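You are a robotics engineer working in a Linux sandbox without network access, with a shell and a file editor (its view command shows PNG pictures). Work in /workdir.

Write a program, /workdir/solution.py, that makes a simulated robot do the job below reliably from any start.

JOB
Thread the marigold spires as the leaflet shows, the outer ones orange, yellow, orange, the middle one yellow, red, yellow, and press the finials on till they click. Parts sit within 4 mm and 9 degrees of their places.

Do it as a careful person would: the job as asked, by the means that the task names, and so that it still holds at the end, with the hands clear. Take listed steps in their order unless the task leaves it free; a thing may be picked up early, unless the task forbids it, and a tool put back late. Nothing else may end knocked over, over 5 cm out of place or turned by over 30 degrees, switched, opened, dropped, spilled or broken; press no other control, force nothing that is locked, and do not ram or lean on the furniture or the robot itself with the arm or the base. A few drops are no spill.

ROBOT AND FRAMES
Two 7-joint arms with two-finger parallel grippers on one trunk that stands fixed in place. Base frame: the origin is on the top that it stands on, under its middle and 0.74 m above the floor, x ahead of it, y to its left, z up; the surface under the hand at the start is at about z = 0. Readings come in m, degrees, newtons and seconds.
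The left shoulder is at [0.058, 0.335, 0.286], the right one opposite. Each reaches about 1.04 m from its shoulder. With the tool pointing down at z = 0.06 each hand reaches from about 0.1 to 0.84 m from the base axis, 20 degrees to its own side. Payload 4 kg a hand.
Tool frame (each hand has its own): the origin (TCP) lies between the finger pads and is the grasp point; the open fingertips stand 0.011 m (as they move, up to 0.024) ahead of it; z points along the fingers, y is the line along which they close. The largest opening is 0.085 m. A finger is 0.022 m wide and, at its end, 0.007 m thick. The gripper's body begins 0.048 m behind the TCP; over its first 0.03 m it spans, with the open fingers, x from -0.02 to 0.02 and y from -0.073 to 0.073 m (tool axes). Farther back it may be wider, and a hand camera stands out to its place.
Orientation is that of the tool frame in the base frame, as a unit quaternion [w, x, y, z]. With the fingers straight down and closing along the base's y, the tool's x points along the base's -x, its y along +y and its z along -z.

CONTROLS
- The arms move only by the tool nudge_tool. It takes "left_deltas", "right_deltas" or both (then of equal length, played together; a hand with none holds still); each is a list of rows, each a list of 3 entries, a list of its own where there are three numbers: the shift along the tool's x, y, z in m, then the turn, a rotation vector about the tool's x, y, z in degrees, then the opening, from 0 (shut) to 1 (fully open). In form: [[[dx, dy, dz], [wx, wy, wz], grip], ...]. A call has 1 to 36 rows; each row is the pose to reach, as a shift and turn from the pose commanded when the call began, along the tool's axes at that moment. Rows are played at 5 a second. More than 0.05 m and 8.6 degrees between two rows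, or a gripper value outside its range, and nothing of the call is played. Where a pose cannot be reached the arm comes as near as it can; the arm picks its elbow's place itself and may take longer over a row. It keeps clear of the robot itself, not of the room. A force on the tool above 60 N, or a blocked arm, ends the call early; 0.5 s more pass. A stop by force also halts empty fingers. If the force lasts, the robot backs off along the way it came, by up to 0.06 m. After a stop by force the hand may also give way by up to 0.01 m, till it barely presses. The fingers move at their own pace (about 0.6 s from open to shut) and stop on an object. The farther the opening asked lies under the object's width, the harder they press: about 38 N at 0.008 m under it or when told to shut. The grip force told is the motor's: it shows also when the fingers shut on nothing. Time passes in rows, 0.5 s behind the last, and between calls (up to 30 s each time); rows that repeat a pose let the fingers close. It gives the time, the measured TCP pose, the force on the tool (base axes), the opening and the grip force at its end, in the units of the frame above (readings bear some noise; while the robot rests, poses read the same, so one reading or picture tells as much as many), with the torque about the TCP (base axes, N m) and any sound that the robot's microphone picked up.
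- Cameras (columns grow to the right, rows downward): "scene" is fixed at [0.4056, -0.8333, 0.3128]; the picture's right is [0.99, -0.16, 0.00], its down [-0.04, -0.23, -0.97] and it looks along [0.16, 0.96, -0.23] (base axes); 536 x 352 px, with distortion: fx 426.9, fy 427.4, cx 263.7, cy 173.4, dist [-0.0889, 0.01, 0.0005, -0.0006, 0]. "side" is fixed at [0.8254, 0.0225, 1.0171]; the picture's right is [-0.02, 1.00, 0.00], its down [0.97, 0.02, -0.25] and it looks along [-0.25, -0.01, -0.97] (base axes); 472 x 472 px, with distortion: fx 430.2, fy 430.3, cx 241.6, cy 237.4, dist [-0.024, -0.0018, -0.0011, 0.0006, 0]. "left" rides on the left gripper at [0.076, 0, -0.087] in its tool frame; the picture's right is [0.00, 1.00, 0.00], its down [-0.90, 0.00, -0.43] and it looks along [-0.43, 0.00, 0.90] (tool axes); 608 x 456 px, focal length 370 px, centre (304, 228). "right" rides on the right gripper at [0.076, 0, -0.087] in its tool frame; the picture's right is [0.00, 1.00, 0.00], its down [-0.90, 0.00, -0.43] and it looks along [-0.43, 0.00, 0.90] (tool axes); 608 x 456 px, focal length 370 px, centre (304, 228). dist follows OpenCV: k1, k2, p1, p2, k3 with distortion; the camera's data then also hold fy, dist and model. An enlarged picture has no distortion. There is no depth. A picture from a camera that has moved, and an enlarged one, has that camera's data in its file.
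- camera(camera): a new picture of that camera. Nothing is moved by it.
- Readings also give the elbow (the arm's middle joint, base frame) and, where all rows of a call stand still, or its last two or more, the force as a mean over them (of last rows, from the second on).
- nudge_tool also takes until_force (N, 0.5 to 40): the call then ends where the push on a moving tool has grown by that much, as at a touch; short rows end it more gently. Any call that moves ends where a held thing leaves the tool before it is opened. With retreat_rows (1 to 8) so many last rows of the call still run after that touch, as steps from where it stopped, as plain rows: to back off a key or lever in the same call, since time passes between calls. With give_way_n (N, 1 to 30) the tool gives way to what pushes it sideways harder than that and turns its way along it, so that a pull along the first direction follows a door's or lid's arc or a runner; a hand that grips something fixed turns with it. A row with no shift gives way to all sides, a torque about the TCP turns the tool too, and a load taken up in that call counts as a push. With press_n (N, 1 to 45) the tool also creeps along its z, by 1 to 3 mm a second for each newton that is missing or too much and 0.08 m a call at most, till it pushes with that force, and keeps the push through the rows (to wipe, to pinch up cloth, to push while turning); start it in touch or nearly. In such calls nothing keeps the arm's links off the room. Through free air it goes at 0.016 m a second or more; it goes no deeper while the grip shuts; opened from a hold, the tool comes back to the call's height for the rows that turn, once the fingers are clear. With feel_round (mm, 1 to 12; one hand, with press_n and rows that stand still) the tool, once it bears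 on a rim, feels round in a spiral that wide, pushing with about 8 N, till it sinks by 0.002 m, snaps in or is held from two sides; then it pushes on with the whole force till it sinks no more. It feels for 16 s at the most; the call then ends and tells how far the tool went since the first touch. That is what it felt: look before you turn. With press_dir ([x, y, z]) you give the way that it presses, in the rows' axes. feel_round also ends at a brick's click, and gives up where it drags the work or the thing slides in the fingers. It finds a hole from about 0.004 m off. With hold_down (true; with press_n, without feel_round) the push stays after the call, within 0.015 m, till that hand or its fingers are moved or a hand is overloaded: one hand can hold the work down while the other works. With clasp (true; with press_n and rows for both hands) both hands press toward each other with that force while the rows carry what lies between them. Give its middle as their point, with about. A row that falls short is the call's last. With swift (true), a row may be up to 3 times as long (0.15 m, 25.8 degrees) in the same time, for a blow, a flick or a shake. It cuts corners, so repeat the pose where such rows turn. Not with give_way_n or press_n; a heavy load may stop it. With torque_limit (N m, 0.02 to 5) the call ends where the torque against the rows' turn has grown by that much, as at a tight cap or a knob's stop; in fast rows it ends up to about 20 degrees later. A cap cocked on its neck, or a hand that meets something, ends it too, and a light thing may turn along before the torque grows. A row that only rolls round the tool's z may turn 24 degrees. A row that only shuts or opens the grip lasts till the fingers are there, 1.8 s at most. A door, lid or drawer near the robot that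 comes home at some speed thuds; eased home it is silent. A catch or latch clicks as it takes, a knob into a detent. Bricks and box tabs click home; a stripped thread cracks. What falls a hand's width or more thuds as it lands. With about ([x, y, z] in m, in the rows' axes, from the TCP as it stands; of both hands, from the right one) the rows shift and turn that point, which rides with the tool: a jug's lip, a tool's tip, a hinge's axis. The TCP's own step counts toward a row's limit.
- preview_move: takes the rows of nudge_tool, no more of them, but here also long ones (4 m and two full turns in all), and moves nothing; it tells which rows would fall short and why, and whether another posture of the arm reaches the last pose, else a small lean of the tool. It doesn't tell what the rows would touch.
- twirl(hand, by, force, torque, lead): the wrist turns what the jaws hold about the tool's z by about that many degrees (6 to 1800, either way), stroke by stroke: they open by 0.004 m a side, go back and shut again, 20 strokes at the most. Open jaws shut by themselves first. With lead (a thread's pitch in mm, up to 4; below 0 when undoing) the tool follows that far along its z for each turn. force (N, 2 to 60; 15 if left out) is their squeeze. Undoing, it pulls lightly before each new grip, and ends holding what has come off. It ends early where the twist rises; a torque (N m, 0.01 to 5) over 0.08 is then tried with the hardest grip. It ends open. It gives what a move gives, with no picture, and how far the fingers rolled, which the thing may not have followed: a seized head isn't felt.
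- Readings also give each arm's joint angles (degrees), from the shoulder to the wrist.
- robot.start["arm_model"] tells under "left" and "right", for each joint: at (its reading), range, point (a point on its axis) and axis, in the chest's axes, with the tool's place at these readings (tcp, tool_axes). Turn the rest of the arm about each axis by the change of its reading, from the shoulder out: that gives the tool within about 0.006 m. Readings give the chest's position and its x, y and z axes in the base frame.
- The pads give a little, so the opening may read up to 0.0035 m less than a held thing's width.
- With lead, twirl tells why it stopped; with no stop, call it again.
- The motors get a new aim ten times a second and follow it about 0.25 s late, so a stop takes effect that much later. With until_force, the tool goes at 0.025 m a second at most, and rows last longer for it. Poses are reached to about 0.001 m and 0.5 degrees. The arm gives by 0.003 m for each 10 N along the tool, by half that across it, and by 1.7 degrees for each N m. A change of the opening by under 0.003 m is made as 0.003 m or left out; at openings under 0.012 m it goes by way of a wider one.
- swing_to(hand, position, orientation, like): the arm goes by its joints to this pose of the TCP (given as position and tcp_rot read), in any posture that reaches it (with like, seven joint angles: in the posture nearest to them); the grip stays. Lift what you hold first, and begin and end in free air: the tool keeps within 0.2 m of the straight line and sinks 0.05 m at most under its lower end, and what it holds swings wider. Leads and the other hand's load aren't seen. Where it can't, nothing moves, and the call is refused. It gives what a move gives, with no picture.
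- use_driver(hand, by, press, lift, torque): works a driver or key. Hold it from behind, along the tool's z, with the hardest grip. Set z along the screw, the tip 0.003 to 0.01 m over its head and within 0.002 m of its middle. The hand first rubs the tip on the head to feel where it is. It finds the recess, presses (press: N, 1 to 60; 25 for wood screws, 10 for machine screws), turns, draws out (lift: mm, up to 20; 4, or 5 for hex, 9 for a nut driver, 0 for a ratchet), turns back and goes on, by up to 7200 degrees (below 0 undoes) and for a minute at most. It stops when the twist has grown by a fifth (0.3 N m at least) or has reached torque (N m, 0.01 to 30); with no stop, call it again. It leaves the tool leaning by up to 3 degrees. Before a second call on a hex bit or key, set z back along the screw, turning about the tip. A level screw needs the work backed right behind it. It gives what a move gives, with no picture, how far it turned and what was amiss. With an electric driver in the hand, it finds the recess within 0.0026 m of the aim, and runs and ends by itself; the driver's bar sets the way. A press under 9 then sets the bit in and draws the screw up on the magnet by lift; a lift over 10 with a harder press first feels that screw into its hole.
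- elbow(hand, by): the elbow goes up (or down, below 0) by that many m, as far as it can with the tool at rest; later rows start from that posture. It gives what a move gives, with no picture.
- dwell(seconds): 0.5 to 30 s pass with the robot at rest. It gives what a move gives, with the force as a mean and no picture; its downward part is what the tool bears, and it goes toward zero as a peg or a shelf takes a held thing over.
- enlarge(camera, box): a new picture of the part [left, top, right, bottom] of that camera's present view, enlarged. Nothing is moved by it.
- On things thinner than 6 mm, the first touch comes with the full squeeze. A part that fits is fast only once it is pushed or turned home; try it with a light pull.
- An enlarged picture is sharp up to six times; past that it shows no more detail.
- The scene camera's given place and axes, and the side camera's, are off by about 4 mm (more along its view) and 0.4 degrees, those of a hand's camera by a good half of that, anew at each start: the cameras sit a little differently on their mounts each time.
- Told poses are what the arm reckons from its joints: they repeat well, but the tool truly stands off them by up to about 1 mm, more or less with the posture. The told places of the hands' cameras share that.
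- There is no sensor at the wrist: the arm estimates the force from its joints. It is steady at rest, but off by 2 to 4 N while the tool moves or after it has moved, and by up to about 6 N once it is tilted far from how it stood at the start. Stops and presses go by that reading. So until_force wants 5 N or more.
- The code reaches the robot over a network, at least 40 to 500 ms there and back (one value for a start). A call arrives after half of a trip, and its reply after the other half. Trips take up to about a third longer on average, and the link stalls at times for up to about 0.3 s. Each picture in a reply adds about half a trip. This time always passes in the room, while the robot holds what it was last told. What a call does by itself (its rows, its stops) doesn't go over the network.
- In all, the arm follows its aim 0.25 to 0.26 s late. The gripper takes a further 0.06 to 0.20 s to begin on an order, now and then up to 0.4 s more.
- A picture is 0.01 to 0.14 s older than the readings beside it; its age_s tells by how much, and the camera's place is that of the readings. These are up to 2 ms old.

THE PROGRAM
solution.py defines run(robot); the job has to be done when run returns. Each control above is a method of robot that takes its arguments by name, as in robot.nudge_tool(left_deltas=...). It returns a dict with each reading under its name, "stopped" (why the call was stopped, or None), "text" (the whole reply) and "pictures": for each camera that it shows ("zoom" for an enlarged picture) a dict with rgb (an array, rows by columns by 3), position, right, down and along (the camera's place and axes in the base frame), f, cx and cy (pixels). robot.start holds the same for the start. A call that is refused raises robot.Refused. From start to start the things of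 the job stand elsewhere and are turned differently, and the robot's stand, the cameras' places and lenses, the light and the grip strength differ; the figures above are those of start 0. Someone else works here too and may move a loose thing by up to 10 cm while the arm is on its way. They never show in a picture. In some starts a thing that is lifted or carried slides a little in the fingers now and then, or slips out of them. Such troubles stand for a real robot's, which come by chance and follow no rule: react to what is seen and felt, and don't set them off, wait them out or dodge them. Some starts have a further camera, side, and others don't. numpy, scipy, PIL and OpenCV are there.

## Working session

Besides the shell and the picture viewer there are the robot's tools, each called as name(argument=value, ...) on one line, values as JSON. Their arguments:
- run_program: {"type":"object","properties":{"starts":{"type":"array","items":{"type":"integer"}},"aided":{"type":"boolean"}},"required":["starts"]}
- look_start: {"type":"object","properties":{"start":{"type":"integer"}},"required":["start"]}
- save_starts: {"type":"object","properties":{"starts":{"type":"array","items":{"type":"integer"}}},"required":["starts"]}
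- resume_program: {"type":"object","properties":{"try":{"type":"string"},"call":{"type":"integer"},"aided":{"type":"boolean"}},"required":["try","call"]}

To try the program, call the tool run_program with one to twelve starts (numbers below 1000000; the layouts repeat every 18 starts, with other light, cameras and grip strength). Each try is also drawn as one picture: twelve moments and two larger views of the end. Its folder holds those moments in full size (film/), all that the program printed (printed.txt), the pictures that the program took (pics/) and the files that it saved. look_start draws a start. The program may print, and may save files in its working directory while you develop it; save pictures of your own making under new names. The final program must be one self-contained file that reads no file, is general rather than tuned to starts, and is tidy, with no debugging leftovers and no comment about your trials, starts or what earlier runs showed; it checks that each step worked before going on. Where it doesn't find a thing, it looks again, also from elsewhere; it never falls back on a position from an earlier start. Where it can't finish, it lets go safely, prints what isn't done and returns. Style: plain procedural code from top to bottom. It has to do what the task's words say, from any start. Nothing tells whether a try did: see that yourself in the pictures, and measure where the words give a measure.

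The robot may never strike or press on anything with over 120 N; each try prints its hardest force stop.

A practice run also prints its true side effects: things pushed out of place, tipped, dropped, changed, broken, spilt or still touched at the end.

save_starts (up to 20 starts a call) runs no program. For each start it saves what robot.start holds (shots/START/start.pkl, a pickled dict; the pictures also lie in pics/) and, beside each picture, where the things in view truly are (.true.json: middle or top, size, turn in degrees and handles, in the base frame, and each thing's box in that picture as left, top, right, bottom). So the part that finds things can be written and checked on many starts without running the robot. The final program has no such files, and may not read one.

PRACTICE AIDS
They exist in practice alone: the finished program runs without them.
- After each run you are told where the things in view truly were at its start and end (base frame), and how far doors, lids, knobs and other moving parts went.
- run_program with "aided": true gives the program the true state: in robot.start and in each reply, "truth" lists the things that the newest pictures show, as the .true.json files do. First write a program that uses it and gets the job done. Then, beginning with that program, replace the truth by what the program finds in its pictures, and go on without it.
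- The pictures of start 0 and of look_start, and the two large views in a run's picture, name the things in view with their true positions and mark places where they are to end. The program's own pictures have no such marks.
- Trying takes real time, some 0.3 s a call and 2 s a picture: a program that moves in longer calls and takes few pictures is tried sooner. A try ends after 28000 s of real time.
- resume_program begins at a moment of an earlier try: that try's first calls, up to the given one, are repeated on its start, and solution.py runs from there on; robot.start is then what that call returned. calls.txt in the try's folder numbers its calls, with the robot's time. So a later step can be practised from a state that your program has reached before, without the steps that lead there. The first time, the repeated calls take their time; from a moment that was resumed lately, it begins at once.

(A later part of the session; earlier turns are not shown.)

View /workdir/dev/m1.png

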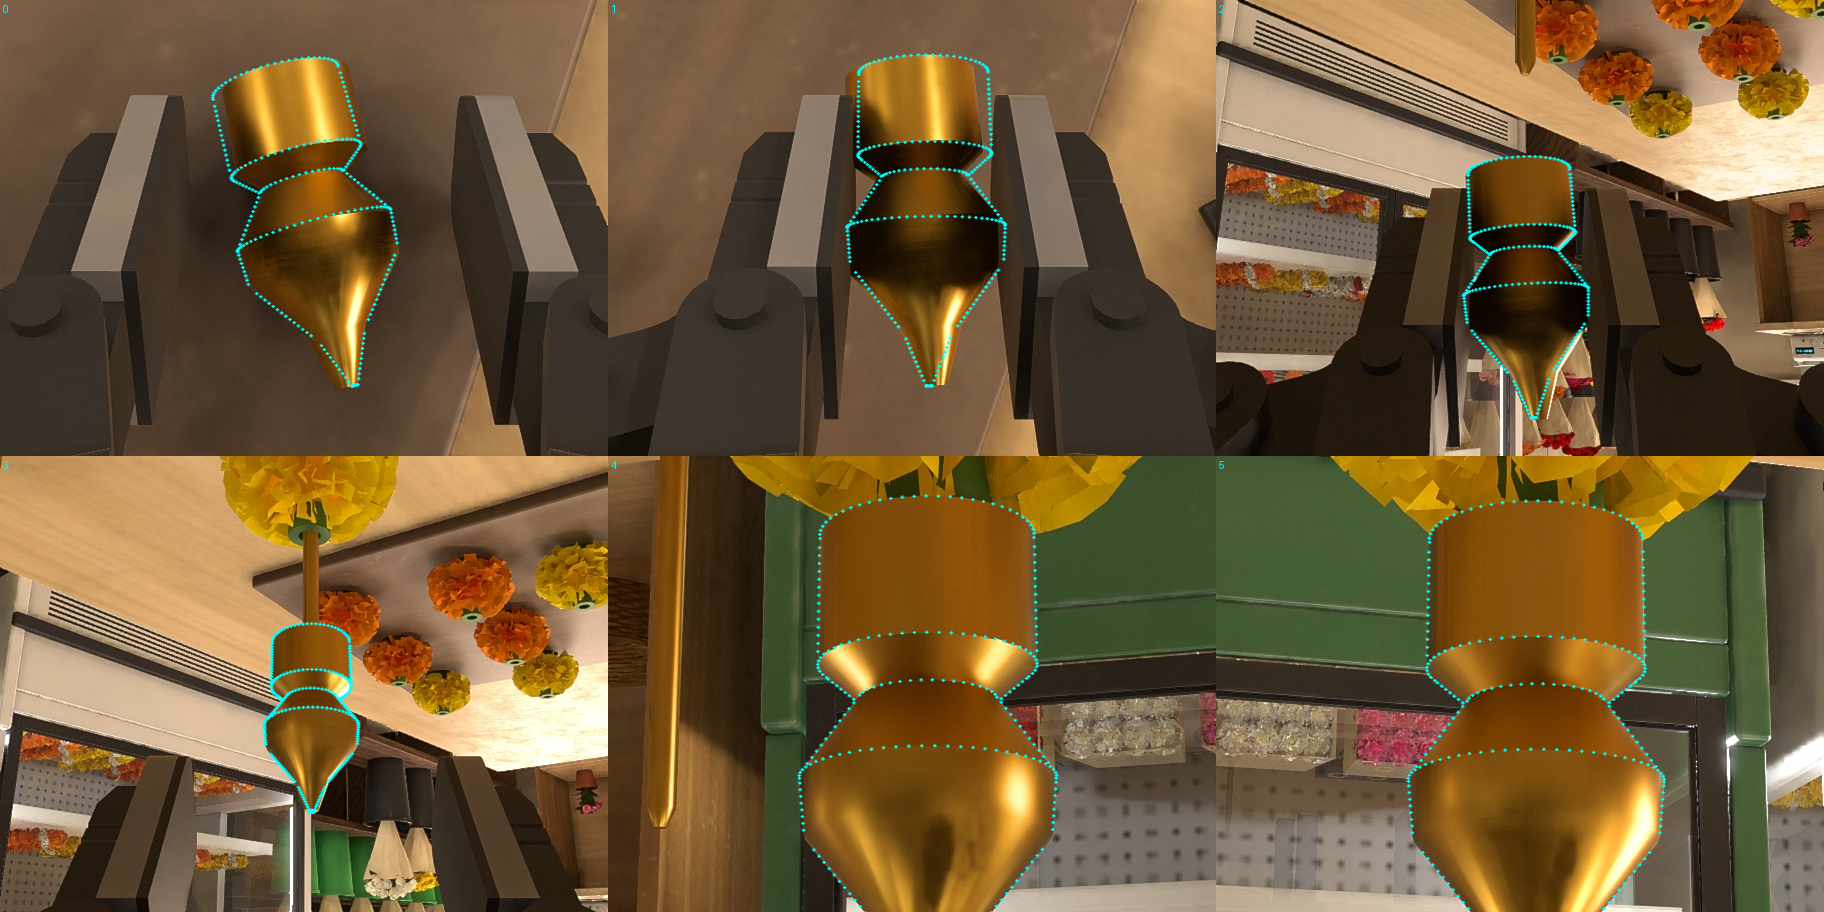

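```bash
cd /workdir; ls; ls dev runs; cat dev/p0_head.py dev/p1_fit.py
```

```text
dev
pics
runs
shots
solution.py
start0
dev:
cal.py
col.py
data.py
kin.py
leaf.png
lib.py
m1.png
m2.png
m3.png
mont.py
p0_head.py
p1_fit.py
probe5.py
probelib.py
truth.py

runs:
002_start1
003_start0
004_start0
005_start0
006_start0
007_start1
007_start11
007_start14
007_start15
007_start17
007_start2
007_start3
007_start8
"""Thread three marigold spires as the leaflet shows and press their finials on.

The hand cameras survey the bench. Each part is then measured from close by, picked up,
measured again in the fingers, and lowered over its rod, whose tip is measured from two
sides just before. Lengths are in metres and angles in degrees. A tool pose is
(position, rotation matrix); a part's pose is (foot, axis): the lower mouth of its bore
and the direction from there to its top.
"""
import itertools

import cv2
import numpy as np
from scipy.spatial.transform import Rotation

UP = np.array([0.0, 0.0, 1.0])
HANDS = ("left", "right")

# The leaflet's steps, rod by rod.
LAYERS = (("leaf", "leaf", "leaf"),
          ("orange", "yellow", "orange"),
          ("yellow", "red", "yellow"),
          ("orange", "yellow", "orange"),
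          ("finial", "finial", "finial"))

# The kit. An outline lists (radius, height) along the edges that show in a picture.
MAT_TOP = 0.008
PLINTH = np.array([0.25, 0.085, 0.028])
ROD_PITCH = 0.08
ROD_TIP = 0.150
MARIGOLD = dict(height=0.032, radius=0.0225, grip_at=0.016, open=0.75, shut=0.44, paint="green",
                outline=np.array([[5.7, 32], [3, 32]]) / 1000)
SHAPES = dict(
    orange=MARIGOLD, yellow=MARIGOLD, red=MARIGOLD,
    leaf=dict(height=0.016, radius=0.0275, grip_at=0.006, open=0.86, shut=0.58, paint="green",
              outline=np.array([[11, 16], [3, 16]]) / 1000),
    finial=dict(height=0.042, radius=0.011, grip_at=0.017, open=0.42, shut=0.1, paint="brass",
                outline=np.array([[9.2, 0], [9.2, 12], [5.8, 15], [10.9, 21.8], [10.3, 26.5], [3.7, 34.6],
                                  [0.9, 42]]) / 1000),
    rod=dict(paint="brass", outline=np.array([[2, -30], [2, -3], [0.8, 0]]) / 1000))


# ---------------------------------------------------------------- geometry

def unit(v):
    return v / np.maximum(np.linalg.norm(v, axis=-1, keepdims=True), 1e-12)


def angle(a, b):
    return np.degrees(np.arccos(np.clip(np.sum(unit(a) * unit(b), axis=-1), -1, 1)))


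def turn(axis, degrees):
    return Rotation.from_rotvec(np.multiply.outer(np.radians(degrees), unit(axis))).as_matrix()


def align(a, b):
    """The smallest rotation that takes direction a to direction b."""
    return turn(np.cross(a, b), angle(a, b))


def heading(degrees, from_up=90.0):
    """The direction of that azimuth which stands from_up degrees off the vertical."""
    return turn(UP, degrees) @ turn(np.array([0.0, 1, 0]), from_up) @ UP


def across(axis):
    """Two unit vectors square to the axis and to each other."""
    first = unit(np.cross(axis, np.eye(3)[np.argmin(np.abs(axis))]))
    return first, np.cross(axis, first)


def pointing_down(yaw, lean=0.0):
    """Tool axes with the fingers down, the camera facing yaw, and its side lowered by lean."""
    return turn(UP, yaw) @ turn(np.array([0.0, -1, 0]), lean) @ np.diag([-1.0, 1, -1])


def middle(part):
    return part["foot"] + part["axis"] * SHAPES[part["kind"]]["height"] / 2


# ---------------------------------------------------------------- fitting shapes to pictures

def project(pic, points):
    rays = points - pic["position"]
    depth = np.maximum(rays @ pic["along"], 1e-4)
    return np.stack([pic["cx"] + pic["f"] * (rays @ pic["right"]) / depth,
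                     pic["cy"] + pic["f"] * (rays @ pic["down"]) / depth], axis=-1)


def sight_lines(pic, pixels):
    pixels = np.asarray(pixels, float)
    return unit(pic["along"] + (pixels[..., :1] - pic["cx"]) / pic["f"] * pic["right"]
                + (pixels[..., 1:] - pic["cy"]) / pic["f"] * pic["down"])


def on_level(pic, pixels, z):
    """Where the pixels' lines of sight meet the height z."""
    rays = sight_lines(pic, pixels)
    return pic["position"] + rays * (z - pic["position"][2]) / np.minimum(rays[..., 2:], -1e-3)


def pixel_size(pic, point):
    return (point - pic["position"]) @ pic["along"] / pic["f"]


def sample(image, pixels):
    """The image at a 2-d grid of pixels; zero outside it."""
    return cv2.remap(image, pixels.astype(np.float32), None, cv2.INTER_LINEAR)


def paints(pic):
    """Masks of the kit's colours."""
    hue, sat, value = cv2.split(cv2.cvtColor(cv2.GaussianBlur(pic["image"], (0, 0), 0.7) / 255,
                                             cv2.COLOR_RGB2HSV))
    hue = (hue + 60) % 360 - 60
    vivid = (sat > 0.8) & (value > 0.15)
    return dict(green=(hue > 58) & (hue < 170) & (sat > 0.15) & (value > 0.09),
                red=vivid & (hue > -20) & (hue < 10),
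                orange=vivid & (hue >= 10) & (hue < 33),
                yellow=vivid & (hue >= 33) & (hue < 58),
                brass=(hue > 24) & (hue < 55) & (sat > 0.69) & (value > 0.06),
                teak=(hue > 15) & (hue < 28.5) & (sat > 0.44) & (sat < 0.78) & (value > 0.25))


def edges_of(outline, foot, axis, eye):
    """Points and tangents of the visible edges of a turned shape: rims and flanks."""
    first, second = across(axis)
    points, tangents = [], []
    runs = np.diff(outline, axis=0)
    bends = np.concatenate([[90], angle(runs[:-1], runs[1:]), [90]])
    for radius, height in outline[(bends > 38) & (outline[:, 1] > -0.02)]:
        around = np.linspace(0, 2 * np.pi, int(12 + 5000 * radius), endpoint=False)[:, None]
        spokes = np.cos(around) * first + np.sin(around) * second
        points.append(foot + height * axis + radius * spokes)
        tangents.append(np.cross(axis, spokes))
    if np.ptp(outline[:, 1]) == 0:
        return np.concatenate(points), np.concatenate(tangents)
    eye_height = (eye - foot) @ axis
    toward = eye - foot - eye_height * axis
    for (r0, h0), (r1, h1) in zip(outline, outline[1:]):
        cosine = (r0 + (r1 - r0) / (h1 - h0) * (eye_height - h0)) / np.linalg.norm(toward)
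        if abs(cosine) < 0.98:
            share = np.linspace(0.1, 0.9, int(4 + 900 * np.hypot(r1 - r0, h1 - h0)))[:, None]
            for side in (-1, 1):
                spoke = cosine * unit(toward) + side * np.sqrt(1 - cosine ** 2) * np.cross(axis, unit(toward))
                flank = (h1 - h0) * axis + (r1 - r0) * spoke
                points.append(foot + h0 * axis + r0 * spoke + share * flank)
                tangents.append(np.tile(unit(flank), (len(share), 1)))
    points, tangents = np.concatenate(points), np.concatenate(tangents)
    way = points[:, None] - foot + np.geomspace(0.0004, 0.04, 16)[:, None] * unit(eye - points)[:, None]
    heights = way @ axis
    radii = np.linalg.norm(way - heights[..., None] * axis, axis=-1)
    seen = (radii > np.interp(heights, outline[:, 1], outline[:, 0], 0, 0) - 0.00005).all(axis=1)
    return points[seen], tangents[seen]


def face_of(outline, foot, axis, eye):
    """Points that must show the shape's own colour."""
    first, second = across(axis)
    if np.ptp(outline[:, 1]) == 0:
        around = np.linspace(0, 2 * np.pi, 24, endpoint=False)[:, None]
        spokes = np.cos(around) * first + np.sin(around) * second
        return foot + outline[0, 1] * axis + outline[:, 0].mean() * spokes
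    heights = np.linspace(outline[0, 1], outline[-1, 1], 14)[1:-1, None]
    side = unit(np.cross(axis, eye - foot)) * np.interp(heights, outline[:, 1], outline[:, 0])
    return np.concatenate([foot + heights * axis + share * side for share in (-0.65, 0, 0.65)])


def edge_pixels(pic, outline, foot, axis):
    """Edge points, their pixels, and the edges' normals in the picture."""
    points, tangents = edges_of(outline, foot, axis, pic["position"])
    pixels = project(pic, points)
    along = unit(project(pic, points + 1e-4 * tangents) - pixels)
    return points, pixels, along[:, ::-1] * [1, -1]


def rough_fits(pic, shape, guesses, reach):
    """Slides each guessed pose over the picture; gives the poses that match, best first."""
    size = pixel_size(pic, guesses[0][0] + guesses[0][1] * shape["outline"][:, 1].mean())
    stride = max(1.5, 0.0004 / size)
    smooth = cv2.GaussianBlur(pic["image"], (0, 0), 0.4 * stride)
    dx, dy = (cv2.Sobel(smooth, cv2.CV_32F, *order) * stride / 8 for order in ((1, 0), (0, 1)))
    slopes = cv2.GaussianBlur(np.dstack([(dx * dx).sum(2), 2 * (dx * dy).sum(2), (dy * dy).sum(2)]),
                              (0, 0), 0.6 * stride)
    slopes /= slopes[..., :1] + slopes[..., 2:] + 60
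    paint = cv2.GaussianBlur(paints(pic)[shape["paint"]].astype(np.float32), (0, 0), stride)
    steps = np.arange(-reach / size, reach / size + 1, 1.5 * stride)
    shifts = np.stack(np.meshgrid(steps, steps), axis=-1).reshape(-1, 1, 2)
    found = []
    for foot, axis in guesses:
        _, pixels, normals = edge_pixels(pic, shape["outline"], foot, axis)
        weights = np.stack([normals[:, 0] ** 2, normals.prod(axis=1), normals[:, 1] ** 2], axis=1)
        score = (sample(slopes, pixels + shifts) * weights).sum(axis=2).mean(axis=1)
        face = project(pic, face_of(shape["outline"], foot, axis, pic["position"]))
        score += 0.5 * sample(paint, face + shifts).mean(axis=1)
        du, dv = shifts[score.argmax(), 0] * size
        found.append((score.max(), foot + du * pic["right"] + dv * pic["down"], axis))
    return [pose[1:] for pose in sorted(found, key=lambda pose: -pose[0])]


def edge_offsets(image, pixels, normals, span):
    """For each edge point: how far off the picture's edge lies, and whether there is one."""
    step = max(0.5, span / 10)
    offsets = np.arange(-np.ceil(span / step) - 2, np.ceil(span / step) + 3) * step
    strips = sample(image, pixels[:, None] + offsets[:, None] * normals[:, None])
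    slope = np.linalg.norm(strips[:, 2:] - strips[:, :-2], axis=2) / (2 * step)
    before, here, after = slope[:, :-2], slope[:, 1:-1], slope[:, 2:]
    peaks = (here >= before) & (here > after) & (here > 1.5)
    merit = peaks * np.sqrt(here) * np.exp(-(offsets[2:-2] / span) ** 2)
    best = np.arange(len(pixels)), merit.argmax(axis=1)
    bend = np.minimum(before[best] - 2 * here[best] + after[best], -1e-6)
    offset = offsets[2:-2][best[1]] + step * (before[best] - after[best]) / (2 * bend)
    inside = (pixels > span + 3).all(axis=1) & (pixels < np.array(image.shape[1::-1]) - span - 4).all(axis=1)
    return offset, peaks[best] & inside


def fine_fit(pic, shape, foot, axis, tilt_free):
    """Pulls a pose onto the picture's edges. Gives foot, axis and the share of edges that agree."""
    outline = shape["outline"]
    image = cv2.GaussianBlur(pic["image"], (0, 0), 1.0)
    lever = outline[:, 1].mean()
    start, start_axis = foot + lever * axis, axis
    centre = start
    size = pixel_size(pic, centre)
    prior = np.array([1 / 0.01] * 3 + [1 / np.radians(tilt_free)] * 3) * 0.7
    for span in (1.2, 1.0, 0.8, 0.6, 0.5, 0.4, 0.3, 0.3, 0.3):
        span = max(span / 1000 / size, 2.0 + span)
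        points, pixels, normals = edge_pixels(pic, outline, centre - lever * axis, axis)
        offset, found = edge_offsets(image, pixels, normals, span)
        moves = [np.eye(3)[i] for i in range(3)] + [np.cross(np.eye(3)[i], points - centre) for i in range(3)]
        gains = np.stack([((project(pic, points + 1e-5 * move) - pixels) * normals).sum(axis=1) / 1e-5
                          for move in moves], axis=1)
        drift = np.concatenate([centre - start, np.cross(start_axis, axis)])
        change = np.zeros(6)
        for _ in range(4):
            weight = found / (1 + ((offset - gains @ change) / (0.3 * span)) ** 2) ** 2
            change = np.linalg.solve(gains.T @ (gains * weight[:, None]) + np.diag(prior ** 2),
                                     gains.T @ (offset * weight) - prior ** 2 * drift)
        centre, axis = centre + change[:3], Rotation.from_rotvec(change[3:]).apply(axis)
    agree = found & (np.abs(offset - gains @ change) < max(0.9, 0.00013 / size))
    return centre - lever * axis, axis, agree.mean()


def fit_shape(pic, shape, guesses, reach, tilt_free=15.0):
    """The shape's pose in the picture, within reach of one of the guesses; None if it isn't there."""
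    fits = [fine_fit(pic, shape, foot, axis, tilt_free)
            for foot, axis in rough_fits(pic, shape, guesses, reach)[:5]]
    foot, axis, agree = max(fits, key=lambda fit: fit[2])
    face = project(pic, face_of(shape["outline"], foot, axis, pic["position"]))
    painted = sample(paints(pic)[shape["paint"]].astype(np.float32), face[None]).mean()
    if agree < 0.5 or painted < 0.3:
        return None
    return dict(foot=foot, axis=axis, agree=agree)
```

```bash
cd /workdir; cat dev/lib.py dev/data.py dev/truth.py dev/mont.py dev/kin.py dev/probelib.py dev/probe5.py dev/col.py; cat solution.py | tail -50
```

```text
import glob,sys
sys.path.insert(0,'/workdir/dev')
for _f in sorted(glob.glob('/workdir/dev/p[0-9]_*.py')): exec(compile(open(_f).read(),_f,'exec'))
from data import load,views,zooms,truth,SS
from mont import mont
np.set_printoptions(precision=4,suppress=True,linewidth=150)
def prep(p,g=(1,1,1)):
    p['image']=(p['rgb']*np.array(g)).astype(np.float32);return p
def L(run,n):
    return prep(load(glob.glob(f'/workdir/runs/{run}_*/pics/{n:03d}_*.png')[0]))
def draw(pic,shape,f,im=None):
    im=pic['rgb'].copy() if im is None else im
    if f is not None:
        for u in edge_pixels(pic,shape['outline'],f['foot'],f['axis'])[1]: cv2.circle(im,tuple(np.round(u*16).astype(int)),16,(0,255,255),-1,cv2.LINE_AA,4)
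    return im
import json,glob,numpy as np,cv2,sys
sys.path.insert(0,'/workdir/dev')
from truth import truth
def load(f):
    c=json.load(open(f.replace('.png','.json')))
    c={k:(np.array(v) if isinstance(v,list) else v) for k,v in c.items()}
    c['rgb']=cv2.imread(f)[:,:,::-1].copy();c['file']=f
    return c
def views(s,h='*',run='007'):
    return [load(f) for f in sorted(glob.glob(f'/workdir/runs/{run}_start{s}/pics/*_{h}.png')) if '/000_' not in f and 'zoom' not in f]
def zooms(s,run='007'):
    return [load(f) for f in sorted(glob.glob(f'/workdir/runs/{run}_start{s}/pics/*_zoom.png'))]
def proj(c,P):
    d=np.array(P)-c['position'];z=d@c['along']
    return np.array([c['cx']+c['f']*(d@c['right'])/z,c['cy']+c['f']*(d@c['down'])/z])
SS=[1,2,3,8,11,14,15,17]
import json,glob,pickle,sys
import numpy as np
def truth(s):
    T={}
    for f in glob.glob(f'shots/{s}/pics/*.true.json'):
        for t in json.load(open(f))['things']:
            T[(t['name'],tuple(t['centre']))]=t
    return [T[k] for k in sorted(T)]
if __name__=='__main__':
  for s in range(18):
    d=pickle.load(open(f'shots/{s}/start.pkl','rb'))
    print('---',s,list(d['pictures']),d['left_position'],d['left_tcp_rot'],d['right_position'],d['right_tcp_rot'],d['chest position'], d['arm_model']['left']['point'][1], d['arm_model']['right']['point'][1])
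    T=truth(s)
    for n in ('teak','leaf','brass','marigold'):
        print('  ',n,' '.join('%s(%.3f,%.3f,%.3f|%d,%d)'%(t['name'][0],*t['centre'],t['yaw'],t['tilt']) if n!='marigold' else '%s(%.2f,%.2f%s)'%(t['name'][0],*t['centre'][:2],'' if t['tilt']==0 and t['centre'][2]==.024 else '|%.3f %d'%(t['centre'][2],t['tilt'])) for t in T if n in t['name']))
import sys
from PIL import Image, ImageDraw
def mont(files,out,cols,w=None,labels=None):
    ims=[Image.open(f).convert('RGB') if isinstance(f,str) else Image.fromarray(f) for f in files]
    if w: ims=[im.resize((w,int(im.height*w/im.width)),Image.LANCZOS) for im in ims]
    W=max(i.width for i in ims);H=max(i.height for i in ims)
    rows=(len(ims)+cols-1)//cols
    M=Image.new('RGB',(W*cols,H*rows))
    d=ImageDraw.Draw(M)
    for k,im in enumerate(ims):
        M.paste(im,((k%cols)*W,(k//cols)*H))
        lab=labels[k] if labels else (files[k][-28:] if isinstance(files[k],str) else str(k))
        d.text(((k%cols)*W+3,(k//cols)*H+3),lab,fill=(0,255,255))
    M.save(out)
if __name__=='__main__':
    mont(sys.argv[4:],sys.argv[1],int(sys.argv[2]),int(sys.argv[3]) or None)
import pickle,numpy as np
from scipy.spatial.transform import Rotation as Rot
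d=pickle.load(open('shots/0/start.pkl','rb'));AM=d['arm_model'];CH=np.array(d['chest position'])
def fk(h,q):
    m=AM[h];R=np.eye(3);t=np.zeros(3);pts=[]
    for a,p,ax,qq in zip(m['at'],m['point'],m['axis'],q):
        p=np.array(p);ax=np.array(ax)/np.linalg.norm(ax);pts.append(R@p+t+CH)
        Q=Rot.from_rotvec(ax*np.radians(qq-a)).as_matrix()
        t=R@(p-Q@p)+t;R=R@Q
    return R@m['tcp']+t+CH,R@np.array(m['tool_axes']).T,np.array(pts)
if __name__=='__main__':
    np.set_printoptions(precision=3,suppress=True)
    for h in('left','right'):
        p,R,P=fk(h,[0,30,0,90,0,60,0]);print(h,p,R.T,P,sep='\n')
        print(np.linalg.norm(P[3]-P[1]),np.linalg.norm(P[5]-P[3]),np.linalg.norm(p-P[5]))
        print(fk(h,[0,30,0,90,0,60,90])[1][:,0], fk(h,[20,30,0,90,0,60,90])[0])
    print(fk('right',[62.2, 34.4, -1.3, 116.5, 95.4, 40.6, 38.3])[:2])
import numpy as np, time, pickle
from scipy.spatial.transform import Rotation as Rot
S={};C={}
def note(r):
    if 'left_position' in r: S['r']=r
    for h in ('left','right'):
        if h not in C: C[h]=pose(h)
    return r
def pose(h):
    r=S['r'];q=r[h+'_tcp_rot']
    return np.array(r[h+'_position']),Rot.from_quat([q[1],q[2],q[3],q[0]]).as_matrix()
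def down(yaw=0,tilt=0):
    return Rot.from_euler('z',yaw,degrees=True).as_matrix()@Rot.from_euler('y',-tilt,degrees=True).as_matrix()@np.diag([-1.,1,-1])
def rows(h,way,step=0.04,ang=8):
    p0,R0=C[h];p,R=p0,R0;out=[]
    for q,Q,g in way:
        q=np.array(q,float)
        w=Rot.from_matrix(R.T@Q).as_rotvec()
        n=max(1,int(np.ceil(max(np.linalg.norm(q-p)/step,np.degrees(np.linalg.norm(w))/ang))))
        for i in range(1,n+1):
            pp=p+(q-p)*i/n;RR=R@Rot.from_rotvec(w*i/n).as_matrix()
            out.append([(R0.T@(pp-p0)).tolist(),Rot.from_matrix(R0.T@RR).as_rotvec(degrees=True).tolist(),g])
        p,R=q,Q
    return out
def go(robot,h,way,step=0.04,**k):
    t=time.time()
    r=note(robot.nudge_tool(**{h+'_deltas':rows(h,way,step)},**k))
    C[h]=(np.array(way[-1][0],float),way[-1][1])
    p,R=pose(h)
    print('go',h[0],np.round(way[-1][0],4),'err',np.round((p-C[h][0])*1e3,1),np.round(Rot.from_matrix(R@C[h][1].T).as_rotvec(degrees=True),1),'F',r[h+'_ft_force'],'op',r[h+'_opening'],r[h+'_finger_force'],(r['stopped'] or '')[:70], [l for l in r['text'].split('\n') if not l.startswith(('left','right','chest','time','stopped'))] or '')
    if r['stopped'] or 'press_n' in k: C[h]=pose(h)
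    return r
def proj(c,P):
    d=np.array(P)-c['position'];z=d@c['along']
    return np.array([c['cx']+c['f']*(d@c['right'])/z,c['cy']+c['f']*(d@c['down'])/z])
def zoom(robot,h,P,k=6):
    p,R=pose(h)
    c=dict(position=p+R@[0.076,0,-0.087],right=R@[0,1,0],down=R@[-.9026,0,-.4305],along=R@[-.4305,0,.9026],f=369.8,cx=304,cy=228)
    u,v=proj(c,P);w=304/k;hh=228/k
    u=np.clip(u,w,608-w);v=np.clip(v,hh,456-hh)
    return robot.enlarge(camera=h,box=[int(u-w),int(v-hh),int(u+w),int(v+hh)])
import numpy as np, time, pickle
from scipy.spatial.transform import Rotation as Rot
S={};C={}
def note(r):
    if 'left_position' in r: S['r']=r
    for h in ('left','right'):
        if h not in C: C[h]=pose(h)
    return r
def pose(h):
    r=S['r'];q=r[h+'_tcp_rot']
    return np.array(r[h+'_position']),Rot.from_quat([q[1],q[2],q[3],q[0]]).as_matrix()
def down(yaw=0,tilt=0):
    return Rot.from_euler('z',yaw,degrees=True).as_matrix()@Rot.from_euler('y',-tilt,degrees=True).as_matrix()@np.diag([-1.,1,-1])
def rows(h,way,step=0.04,ang=8):
    p0,R0=C[h];p,R=p0,R0;out=[]
    for q,Q,g in way:
        q=np.array(q,float)
        w=Rot.from_matrix(R.T@Q).as_rotvec()
        n=max(1,int(np.ceil(max(np.linalg.norm(q-p)/step,np.degrees(np.linalg.norm(w))/ang))))
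        for i in range(1,n+1):
            pp=p+(q-p)*i/n;RR=R@Rot.from_rotvec(w*i/n).as_matrix()
            out.append([(R0.T@(pp-p0)).tolist(),Rot.from_matrix(R0.T@RR).as_rotvec(degrees=True).tolist(),g])
        p,R=q,Q
    return out
def go(robot,h,way,step=0.04,**k):
    t=time.time()
    r=note(robot.nudge_tool(**{h+'_deltas':rows(h,way,step)},**k))
    C[h]=(np.array(way[-1][0],float),way[-1][1])
    p,R=pose(h)
    print('go',h[0],np.round(way[-1][0],4),'err',np.round((p-C[h][0])*1e3,1),np.round(Rot.from_matrix(R@C[h][1].T).as_rotvec(degrees=True),1),'F',r[h+'_ft_force'],'op',r[h+'_opening'],r[h+'_finger_force'],(r['stopped'] or '')[:70], [l for l in r['text'].split('\n') if not l.startswith(('left','right','chest','time','stopped'))] or '')
    if r['stopped'] or 'press_n' in k: C[h]=pose(h)
    return r
def proj(c,P):
    d=np.array(P)-c['position'];z=d@c['along']
    return np.array([c['cx']+c['f']*(d@c['right'])/z,c['cy']+c['f']*(d@c['down'])/z])
def zoom(robot,h,P,k=6):
    p,R=pose(h)
    c=dict(position=p+R@[0.076,0,-0.087],right=R@[0,1,0],down=R@[-.9026,0,-.4305],along=R@[-.4305,0,.9026],f=369.8,cx=304,cy=228)
    u,v=proj(c,P);w=304/k;hh=228/k
    u=np.clip(u,w,608-w);v=np.clip(v,hh,456-hh)
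    return robot.enlarge(camera=h,box=[int(u-w),int(v-hh),int(u+w),int(v+hh)])
def run(robot):
    note(robot.start)
    D=down()
    ROD=np.array([0.4868,0.0482,0])
    Z=np.array([0,0,1.])
    h='right'
    L=np.array([0.478,-0.229,0.0])
    go(robot,h,[(L+.08*Z,D,.85),(L+.031*Z,D,.85)])
    go(robot,h,[(L+.031*Z,D,.6)]*3)
    go(robot,h,[(L+.22*Z,D,.6),(ROD+.22*Z,D,.6)])
    zoom(robot,h,ROD+.21*Z,4);zoom(robot,h,ROD+.14*Z,4)
    go(robot,h,[(ROD+.18*Z,D,.6)])
    go(robot,h,[(ROD+.108*Z,D,.6)],step=.004,until_force=6)
    zoom(robot,h,ROD+.11*Z,2)
    go(robot,h,[(ROD+.108*Z,D,.8)]*3+[(ROD+.22*Z,D,.8)])
    zoom(robot,h,ROD+.08*Z,2)
    go(robot,h,[([.4,-.25,.25],D,.8)])
    h='left'
    for k,M in enumerate(([0.626,0.224,0],[0.752,0.323,0],[0.689,0.273,0])):
        M=np.array(M)
        go(robot,h,[(M+.2*Z,D,.75),(M+.08*Z,D,.75),(M+.034*Z,D,.75)])
        g=(.46,.42,.42)[k]
        go(robot,h,[(M+.034*Z,D,g)]*3)
        go(robot,h,[(M+.22*Z,D,g),(ROD+.22*Z,D,g)])
        zoom(robot,h,ROD+.226*Z,4);zoom(robot,h,ROD+.14*Z,4)
        go(robot,h,[(ROD+.18*Z,D,g)])
        go(robot,h,[(ROD+.108*Z,D,g)],step=.004,until_force=6)
        zoom(robot,h,ROD+.12*Z,2)
        p=C[h][0]
        go(robot,h,[(p,D,.7)]*3+[(ROD+.22*Z,D,.7)])
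        zoom(robot,h,ROD+.12*Z,3)
    go(robot,h,[([.45,.35,.35],D,.8)])
    h='right'
    az=-19;a=np.array([np.cos(np.radians(az)),np.sin(np.radians(az)),0])
    G=down(az,-45)
    c=np.array([0.452,-0.156,0.018])
    A=c+a*(0.017-0.021);A[2]=0.0095
    P=A-G@[-.011,0,.0237]
    print(G,P)
    go(robot,h,[(P+.12*Z,G,.45),(P-.05*G[:,2],G,.45)])
    zoom(robot,h,c,3)
    go(robot,h,[(P,G,.45)],step=.005,until_force=6)
    zoom(robot,h,c,2.5)
    go(robot,h,[(C[h][0],G,.1)]*3)
    go(robot,h,[(P+.1*Z,G,.1)])
    zoom(robot,h,c+.1*Z,2.5)
    T=down(7,45)
    off=G.T@(c-a*.021-P)
    B=ROD+.17*Z-T@off
    go(robot,h,[(P+.2*Z,G,.1),(B+.05*Z,T,.1),(B,T,.1)])
    zoom(robot,h,ROD+.18*Z,2)
    go(robot,h,[(B-.016*Z,T,.1)])
    zoom(robot,h,ROD+.165*Z,2)
    r=go(robot,h,[(B-.04*Z,T,.1)],step=.002,until_force=6)
    zoom(robot,h,ROD+.16*Z,2)
    for i in range(12):
        r=go(robot,h,[(C[h][0]-.0015*Z,T,.1)]*3)
        if 'click' in r['text'] or r['right_ft_force'][2]>45: break
    zoom(robot,h,ROD+.16*Z,2)
    go(robot,h,[(C[h][0]-.001*Z,T,.1)]*3)
    p=pose(h)[0]
    go(robot,h,[(p,T,.1)]*3)
    go(robot,h,[(p+.002*Z,T,.1)]*3)
    go(robot,h,[(p,T,.1),(p,T,.5),(p,T,.5),(p-.05*T[:,2],T,.5)])
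    zoom(robot,h,ROD+.15*Z,2)
from data import *
for s in SS:
  T=truth(s)
  for h in('left','right'):
    V=views(s,h)
    px=np.concatenate([v['rgb'][:280:4,::4].reshape(-1,3) for v in V])
    hs=cv2.cvtColor(px[None].astype(np.float32)/255,cv2.COLOR_RGB2HSV)[0]
    m=(hs[:,0]>22)&(hs[:,0]<50)&(hs[:,1]>.38)&(hs[:,1]<.75)&(hs[:,2]>.5)
    wood=np.median(px[m]/px[m][:,:1].astype(float),0)
    g=np.array([1,.78,.48])/wood
    out={}
    for v in V:
        im=cv2.cvtColor((v['rgb']*g/255).astype(np.float32),cv2.COLOR_RGB2HSV)
        for t in T:
            c=np.array(t['centre']);r=7
            if 'plinth' in t['name']: c=c*[1,1,0]+[0,0,.028];r=14
            if 'finial' in t['name']: r=4
            u,w=proj(v,c).astype(int)
            if 20<u<588 and 20<w<270: out.setdefault(t['name'][:4],[]).append(im[w-r:w+r+1,u-r:u+r+1].reshape(-1,3))
    print(s,h[0],wood[1:].round(2),' '.join('%s h%.0f-%.0f s%.2f-%.2f'%(k,*np.percentile((np.concatenate(a)[:,0]+60)%360-60,[20,80]),*np.percentile(np.concatenate(a)[:,1],[20,80])) for k,a in sorted(out.items())))
    for q,Q,g in way:
        q=np.array(q,float)
        w=Rot.from_matrix(R.T@Q).as_rotvec()
        n=max(1,int(np.ceil(max(np.linalg.norm(q-p)/step,np.degrees(np.linalg.norm(w))/ang))))
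        for i in range(1,n+1):
            pp=p+(q-p)*i/n;RR=R@Rot.from_rotvec(w*i/n).as_matrix()
            out.append([(R0.T@(pp-p0)).tolist(),Rot.from_matrix(R0.T@RR).as_rotvec(degrees=True).tolist(),g])
        p,R=q,Q
    return out
def go(robot,h,way,step=0.04,**k):
    t=time.time()
    r=note(robot.nudge_tool(**{h+'_deltas':rows(h,way,step)},**k))
    C[h]=(np.array(way[-1][0],float),way[-1][1])
    p,R=pose(h)
    print('go',h[0],np.round(way[-1][0],4),'err',np.round((p-C[h][0])*1e3,1),np.round(Rot.from_matrix(R@C[h][1].T).as_rotvec(degrees=True),1),'F',r[h+'_ft_force'],'op',r[h+'_opening'],r[h+'_finger_force'],(r['stopped'] or '')[:70], [l for l in r['text'].split('\n') if not l.startswith(('left','right','chest','time','stopped'))] or '')
    if r['stopped'] or 'press_n' in k: C[h]=pose(h)
    return r
def proj(c,P):
    d=np.array(P)-c['position'];z=d@c['along']
    return np.array([c['cx']+c['f']*(d@c['right'])/z,c['cy']+c['f']*(d@c['down'])/z])
def zoom(robot,h,P,k=6):
    p,R=pose(h)
    c=dict(position=p+R@[0.076,0,-0.087],right=R@[0,1,0],down=R@[-.9026,0,-.4305],along=R@[-.4305,0,.9026],f=369.8,cx=304,cy=228)
    u,v=proj(c,P);w=304/k;hh=228/k
    u=np.clip(u,w,608-w);v=np.clip(v,hh,456-hh)
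    return robot.enlarge(camera=h,box=[int(u-w),int(v-hh),int(u+w),int(v+hh)])
def run(robot):
    import io,contextlib
    note(robot.start)
    out=[]
    with contextlib.redirect_stdout(io.StringIO()) as f:
      for h,s in (('left',1),('right',-1)):
        go(robot,h,[(C[h][0]*[1,1,0]+[0,0,.38],down(),1),([.42,.42*s,.40],down(),1)])
      for h,s in (('left',1),('right',-1)):
        views=[([.52,.36*s,.40],0),([.52,.12*s,.40],0),([.46,.12*s,.38],-20),([.43,.12*s,.36],-40),([.43,.36*s,.36],-40),([.46,.36*s,.38],-20)]
        for p,t in views:
            go(robot,h,[(p,down(0,t),1)],step=.048)
            r=robot.camera(camera=h)
            c=r['pictures'][h]
            if (t==-20 and abs(p[1])<.2 and h=='right') or (t==0 and abs(p[1])>.2 and h=='left'):
                n=0
                for th in r['truth']:
                    if 'plinth' in th['name']: continue
                    u,v=proj(c,th['centre'])
                    if 'marigold' in th['name']:
                        n+=1
                        if n>3 or h=='right': continue
                    if 50<u<558 and 38<v<418: robot.enlarge(camera=h,box=[int(u)-50,int(v)-38,int(u)+51,int(v)+38])
        go(robot,h,[([.42,.42*s,.40],down(),1)])
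    open('log.txt','w').write(f.getvalue())
```

```bash
cd /workdir; python3 dev/mont.py dev/m1.png 3 600 shots/0/pics/000_side.png shots/0/pics/000_scene.png shots/14/pics/000_scene.png $(ls shots/14/pics/000_side.png shots/1/pics/000_side.png shots/17/pics/000_side.png shots/3/pics/000_side.png 2>/dev/null); python3 dev/truth.py | grep -v '^---' | cut -c1-200 | awk 'NR%4!=0' | head -60; ls runs/005_start0 runs/005_start0/pics | head -60
```

```text
   teak t(0.487,0.048,0.075|97,0)
   leaf l(0.271,-0.092,0.014|-61,18) l(0.309,-0.185,0.016|81,0) l(0.478,-0.229,0.016|-139,0)
   brass b(0.314,-0.289,0.018|-161,87) b(0.409,-0.254,0.018|133,87) b(0.452,-0.156,0.018|-109,87)
   teak t(0.437,-0.096,0.075|70,0)
   leaf l(0.354,-0.444,0.015|-156,22) l(0.368,-0.284,0.016|-80,0) l(0.578,-0.282,0.016|-166,0)
   brass b(0.611,-0.490,0.012|17,115) b(0.612,-0.345,0.011|-21,118) b(0.642,-0.416,0.010|163,87)
   teak t(0.426,0.006,0.075|145,0)
   leaf l(0.201,-0.115,0.016|-44,0) l(0.309,-0.349,0.013|165,17) l(0.313,-0.132,0.016|83,0)
   brass b(0.272,-0.239,0.018|-135,87) b(0.332,-0.208,0.019|172,85) b(0.420,-0.096,0.010|-118,87)
   teak t(0.547,0.110,0.075|163,0)
   leaf l(0.209,-0.092,0.016|50,0) l(0.319,0.028,0.014|160,18) l(0.389,-0.243,0.016|124,0)
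   brass b(0.237,-0.153,0.018|123,86) b(0.352,-0.168,0.018|-75,87) b(0.436,-0.187,0.018|-159,85)
   teak t(0.518,0.132,0.075|-157,0)
   leaf l(0.207,-0.125,0.016|-59,0) l(0.251,-0.046,0.016|81,0) l(0.340,0.039,0.016|44,0)
   brass b(0.321,-0.224,0.019|-41,87) b(0.354,-0.140,0.019|-81,87) b(0.507,-0.152,0.010|-24,87)
   teak t(0.503,0.013,0.075|122,0)
   leaf l(0.195,-0.187,0.016|163,0) l(0.314,-0.288,0.016|70,0) l(0.478,-0.277,0.008|142,0)
   brass b(0.349,-0.203,0.019|178,87) b(0.371,-0.299,0.019|148,87) b(0.395,-0.132,0.019|-22,87)
   teak t(0.499,0.069,0.075|-124,0)
   leaf l(0.188,-0.171,0.014|19,20) l(0.305,-0.202,0.016|97,0) l(0.404,-0.321,0.013|-29,16)
   brass b(0.249,-0.135,0.018|1,87) b(0.346,-0.141,0.018|-151,87) b(0.536,-0.238,0.011|125,85)
   teak t(0.450,0.033,0.075|141,0)
   leaf l(0.243,-0.130,0.013|64,17) l(0.310,-0.214,0.016|-85,0) l(0.439,-0.223,0.016|25,0)
   brass b(0.387,-0.327,0.018|77,87) b(0.422,-0.302,0.018|-29,87) b(0.473,-0.108,0.010|-100,87)
   teak t(0.499,0.009,0.075|83,0)
   leaf l(0.464,-0.308,0.013|92,15) l(0.543,-0.268,0.016|10,0) l(0.718,-0.256,0.015|65,22)
   brass b(0.641,-0.404,0.018|12,87) b(0.654,-0.352,0.018|135,87) b(0.702,-0.134,0.010|-109,87)
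   teak t(0.479,0.074,0.075|-96,0)
   leaf l(0.262,-0.212,0.016|135,0) l(0.304,-0.141,0.016|160,0) l(0.423,-0.122,0.016|-63,0)
   brass b(0.196,-0.199,0.019|102,86) b(0.359,-0.175,0.019|-68,87) b(0.376,-0.237,0.019|-158,87)
   teak t(0.553,0.010,0.075|-141,0)
   leaf l(0.221,-0.142,0.014|37,17) l(0.283,-0.259,0.016|-170,0) l(0.489,-0.224,0.016|130,0)
   brass b(0.402,-0.192,0.019|-63,85) b(0.414,-0.363,0.010|145,87) b(0.424,-0.148,0.018|172,87)
   teak t(0.535,0.005,0.075|100,0)
   leaf l(0.265,-0.123,0.016|47,0) l(0.342,-0.031,0.015|1,21) l(0.418,-0.290,0.016|84,0)
   brass b(0.362,-0.242,0.018|-166,87) b(0.383,-0.202,0.018|-123,87) b(0.517,-0.252,0.010|-49,87)
   teak t(0.568,-0.024,0.075|109,0)
   leaf l(0.241,-0.139,0.015|49,21) l(0.324,-0.191,0.016|-3,0) l(0.353,-0.053,0.016|-10,0)
   brass b(0.277,-0.273,0.018|-41,87) b(0.431,-0.331,0.011|-30,85) b(0.438,-0.243,0.018|113,87)
   teak t(0.532,0.100,0.075|95,0)
   leaf l(0.252,-0.163,0.016|-167,0) l(0.314,0.012,0.016|-50,0) l(0.332,-0.268,0.016|-132,0)
   brass b(0.383,-0.207,0.019|90,85) b(0.410,-0.090,0.018|-100,87) b(0.497,-0.054,0.010|-112,87)
   teak t(0.544,0.149,0.075|112,0)
   leaf l(0.735,0.233,0.016|59,0) l(0.898,0.248,0.016|137,0) l(0.950,0.149,0.016|-12,0)
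   brass b(0.767,0.405,0.010|-69,87) b(0.826,0.390,0.010|-68,87) b(0.945,0.348,0.019|39,84)
   teak t(0.514,0.012,0.075|-47,0)
   leaf l(0.510,-0.266,0.016|-158,0) l(0.534,-0.187,0.016|-133,0) l(0.548,-0.355,0.016|-5,0)
   brass b(0.621,-0.176,0.019|102,87) b(0.628,-0.298,0.019|67,87) b(0.641,-0.379,0.019|90,87)
   teak t(0.456,0.058,0.075|135,0)
   leaf l(0.242,-0.120,0.013|84,16) l(0.344,-0.050,0.016|52,0) l(0.407,-0.124,0.016|-122,0)
   brass b(0.336,-0.262,0.019|-102,87) b(0.392,-0.269,0.019|147,87) b(0.444,-0.245,0.019|-95,87)
   teak t(0.502,0.090,0.075|153,0)
   leaf l(0.339,-0.052,0.016|104,0) l(0.355,-0.236,0.016|169,0) l(0.502,-0.215,0.016|-37,0)
   brass b(0.258,-0.189,0.019|-132,87) b(0.435,-0.296,0.010|-42,87) b(0.467,-0.171,0.029|132,0)
runs/005_start0:
calls.txt
film
film.png
pics
printed.txt
solution.py

runs/005_start0/pics:
000_left.json
000_left.png
000_right.json
000_right.png
000_scene.json
000_scene.png
000_side.json
000_side.png
005_zoom.json
005_zoom.png
006_zoom.json
006_zoom.png
010_zoom.json
010_zoom.png
012_zoom.json
012_zoom.png
019_zoom.json
019_zoom.png
020_zoom.json
020_zoom.png
024_zoom.json
024_zoom.png
026_zoom.json
026_zoom.png
032_zoom.json
032_zoom.png
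033_zoom.json
033_zoom.png
037_zoom.json
037_zoom.png
039_zoom.json
039_zoom.png
044_zoom.json
044_zoom.png
045_zoom.json
045_zoom.png
050_zoom.json
050_zoom.png
052_zoom.json
052_zoom.png
056_zoom.json
056_zoom.png
058_zoom.json
058_zoom.png
062_zoom.json
062_zoom.png
064_zoom.json
064_zoom.png
067_zoom.json
067_zoom.png
069_zoom.json
```

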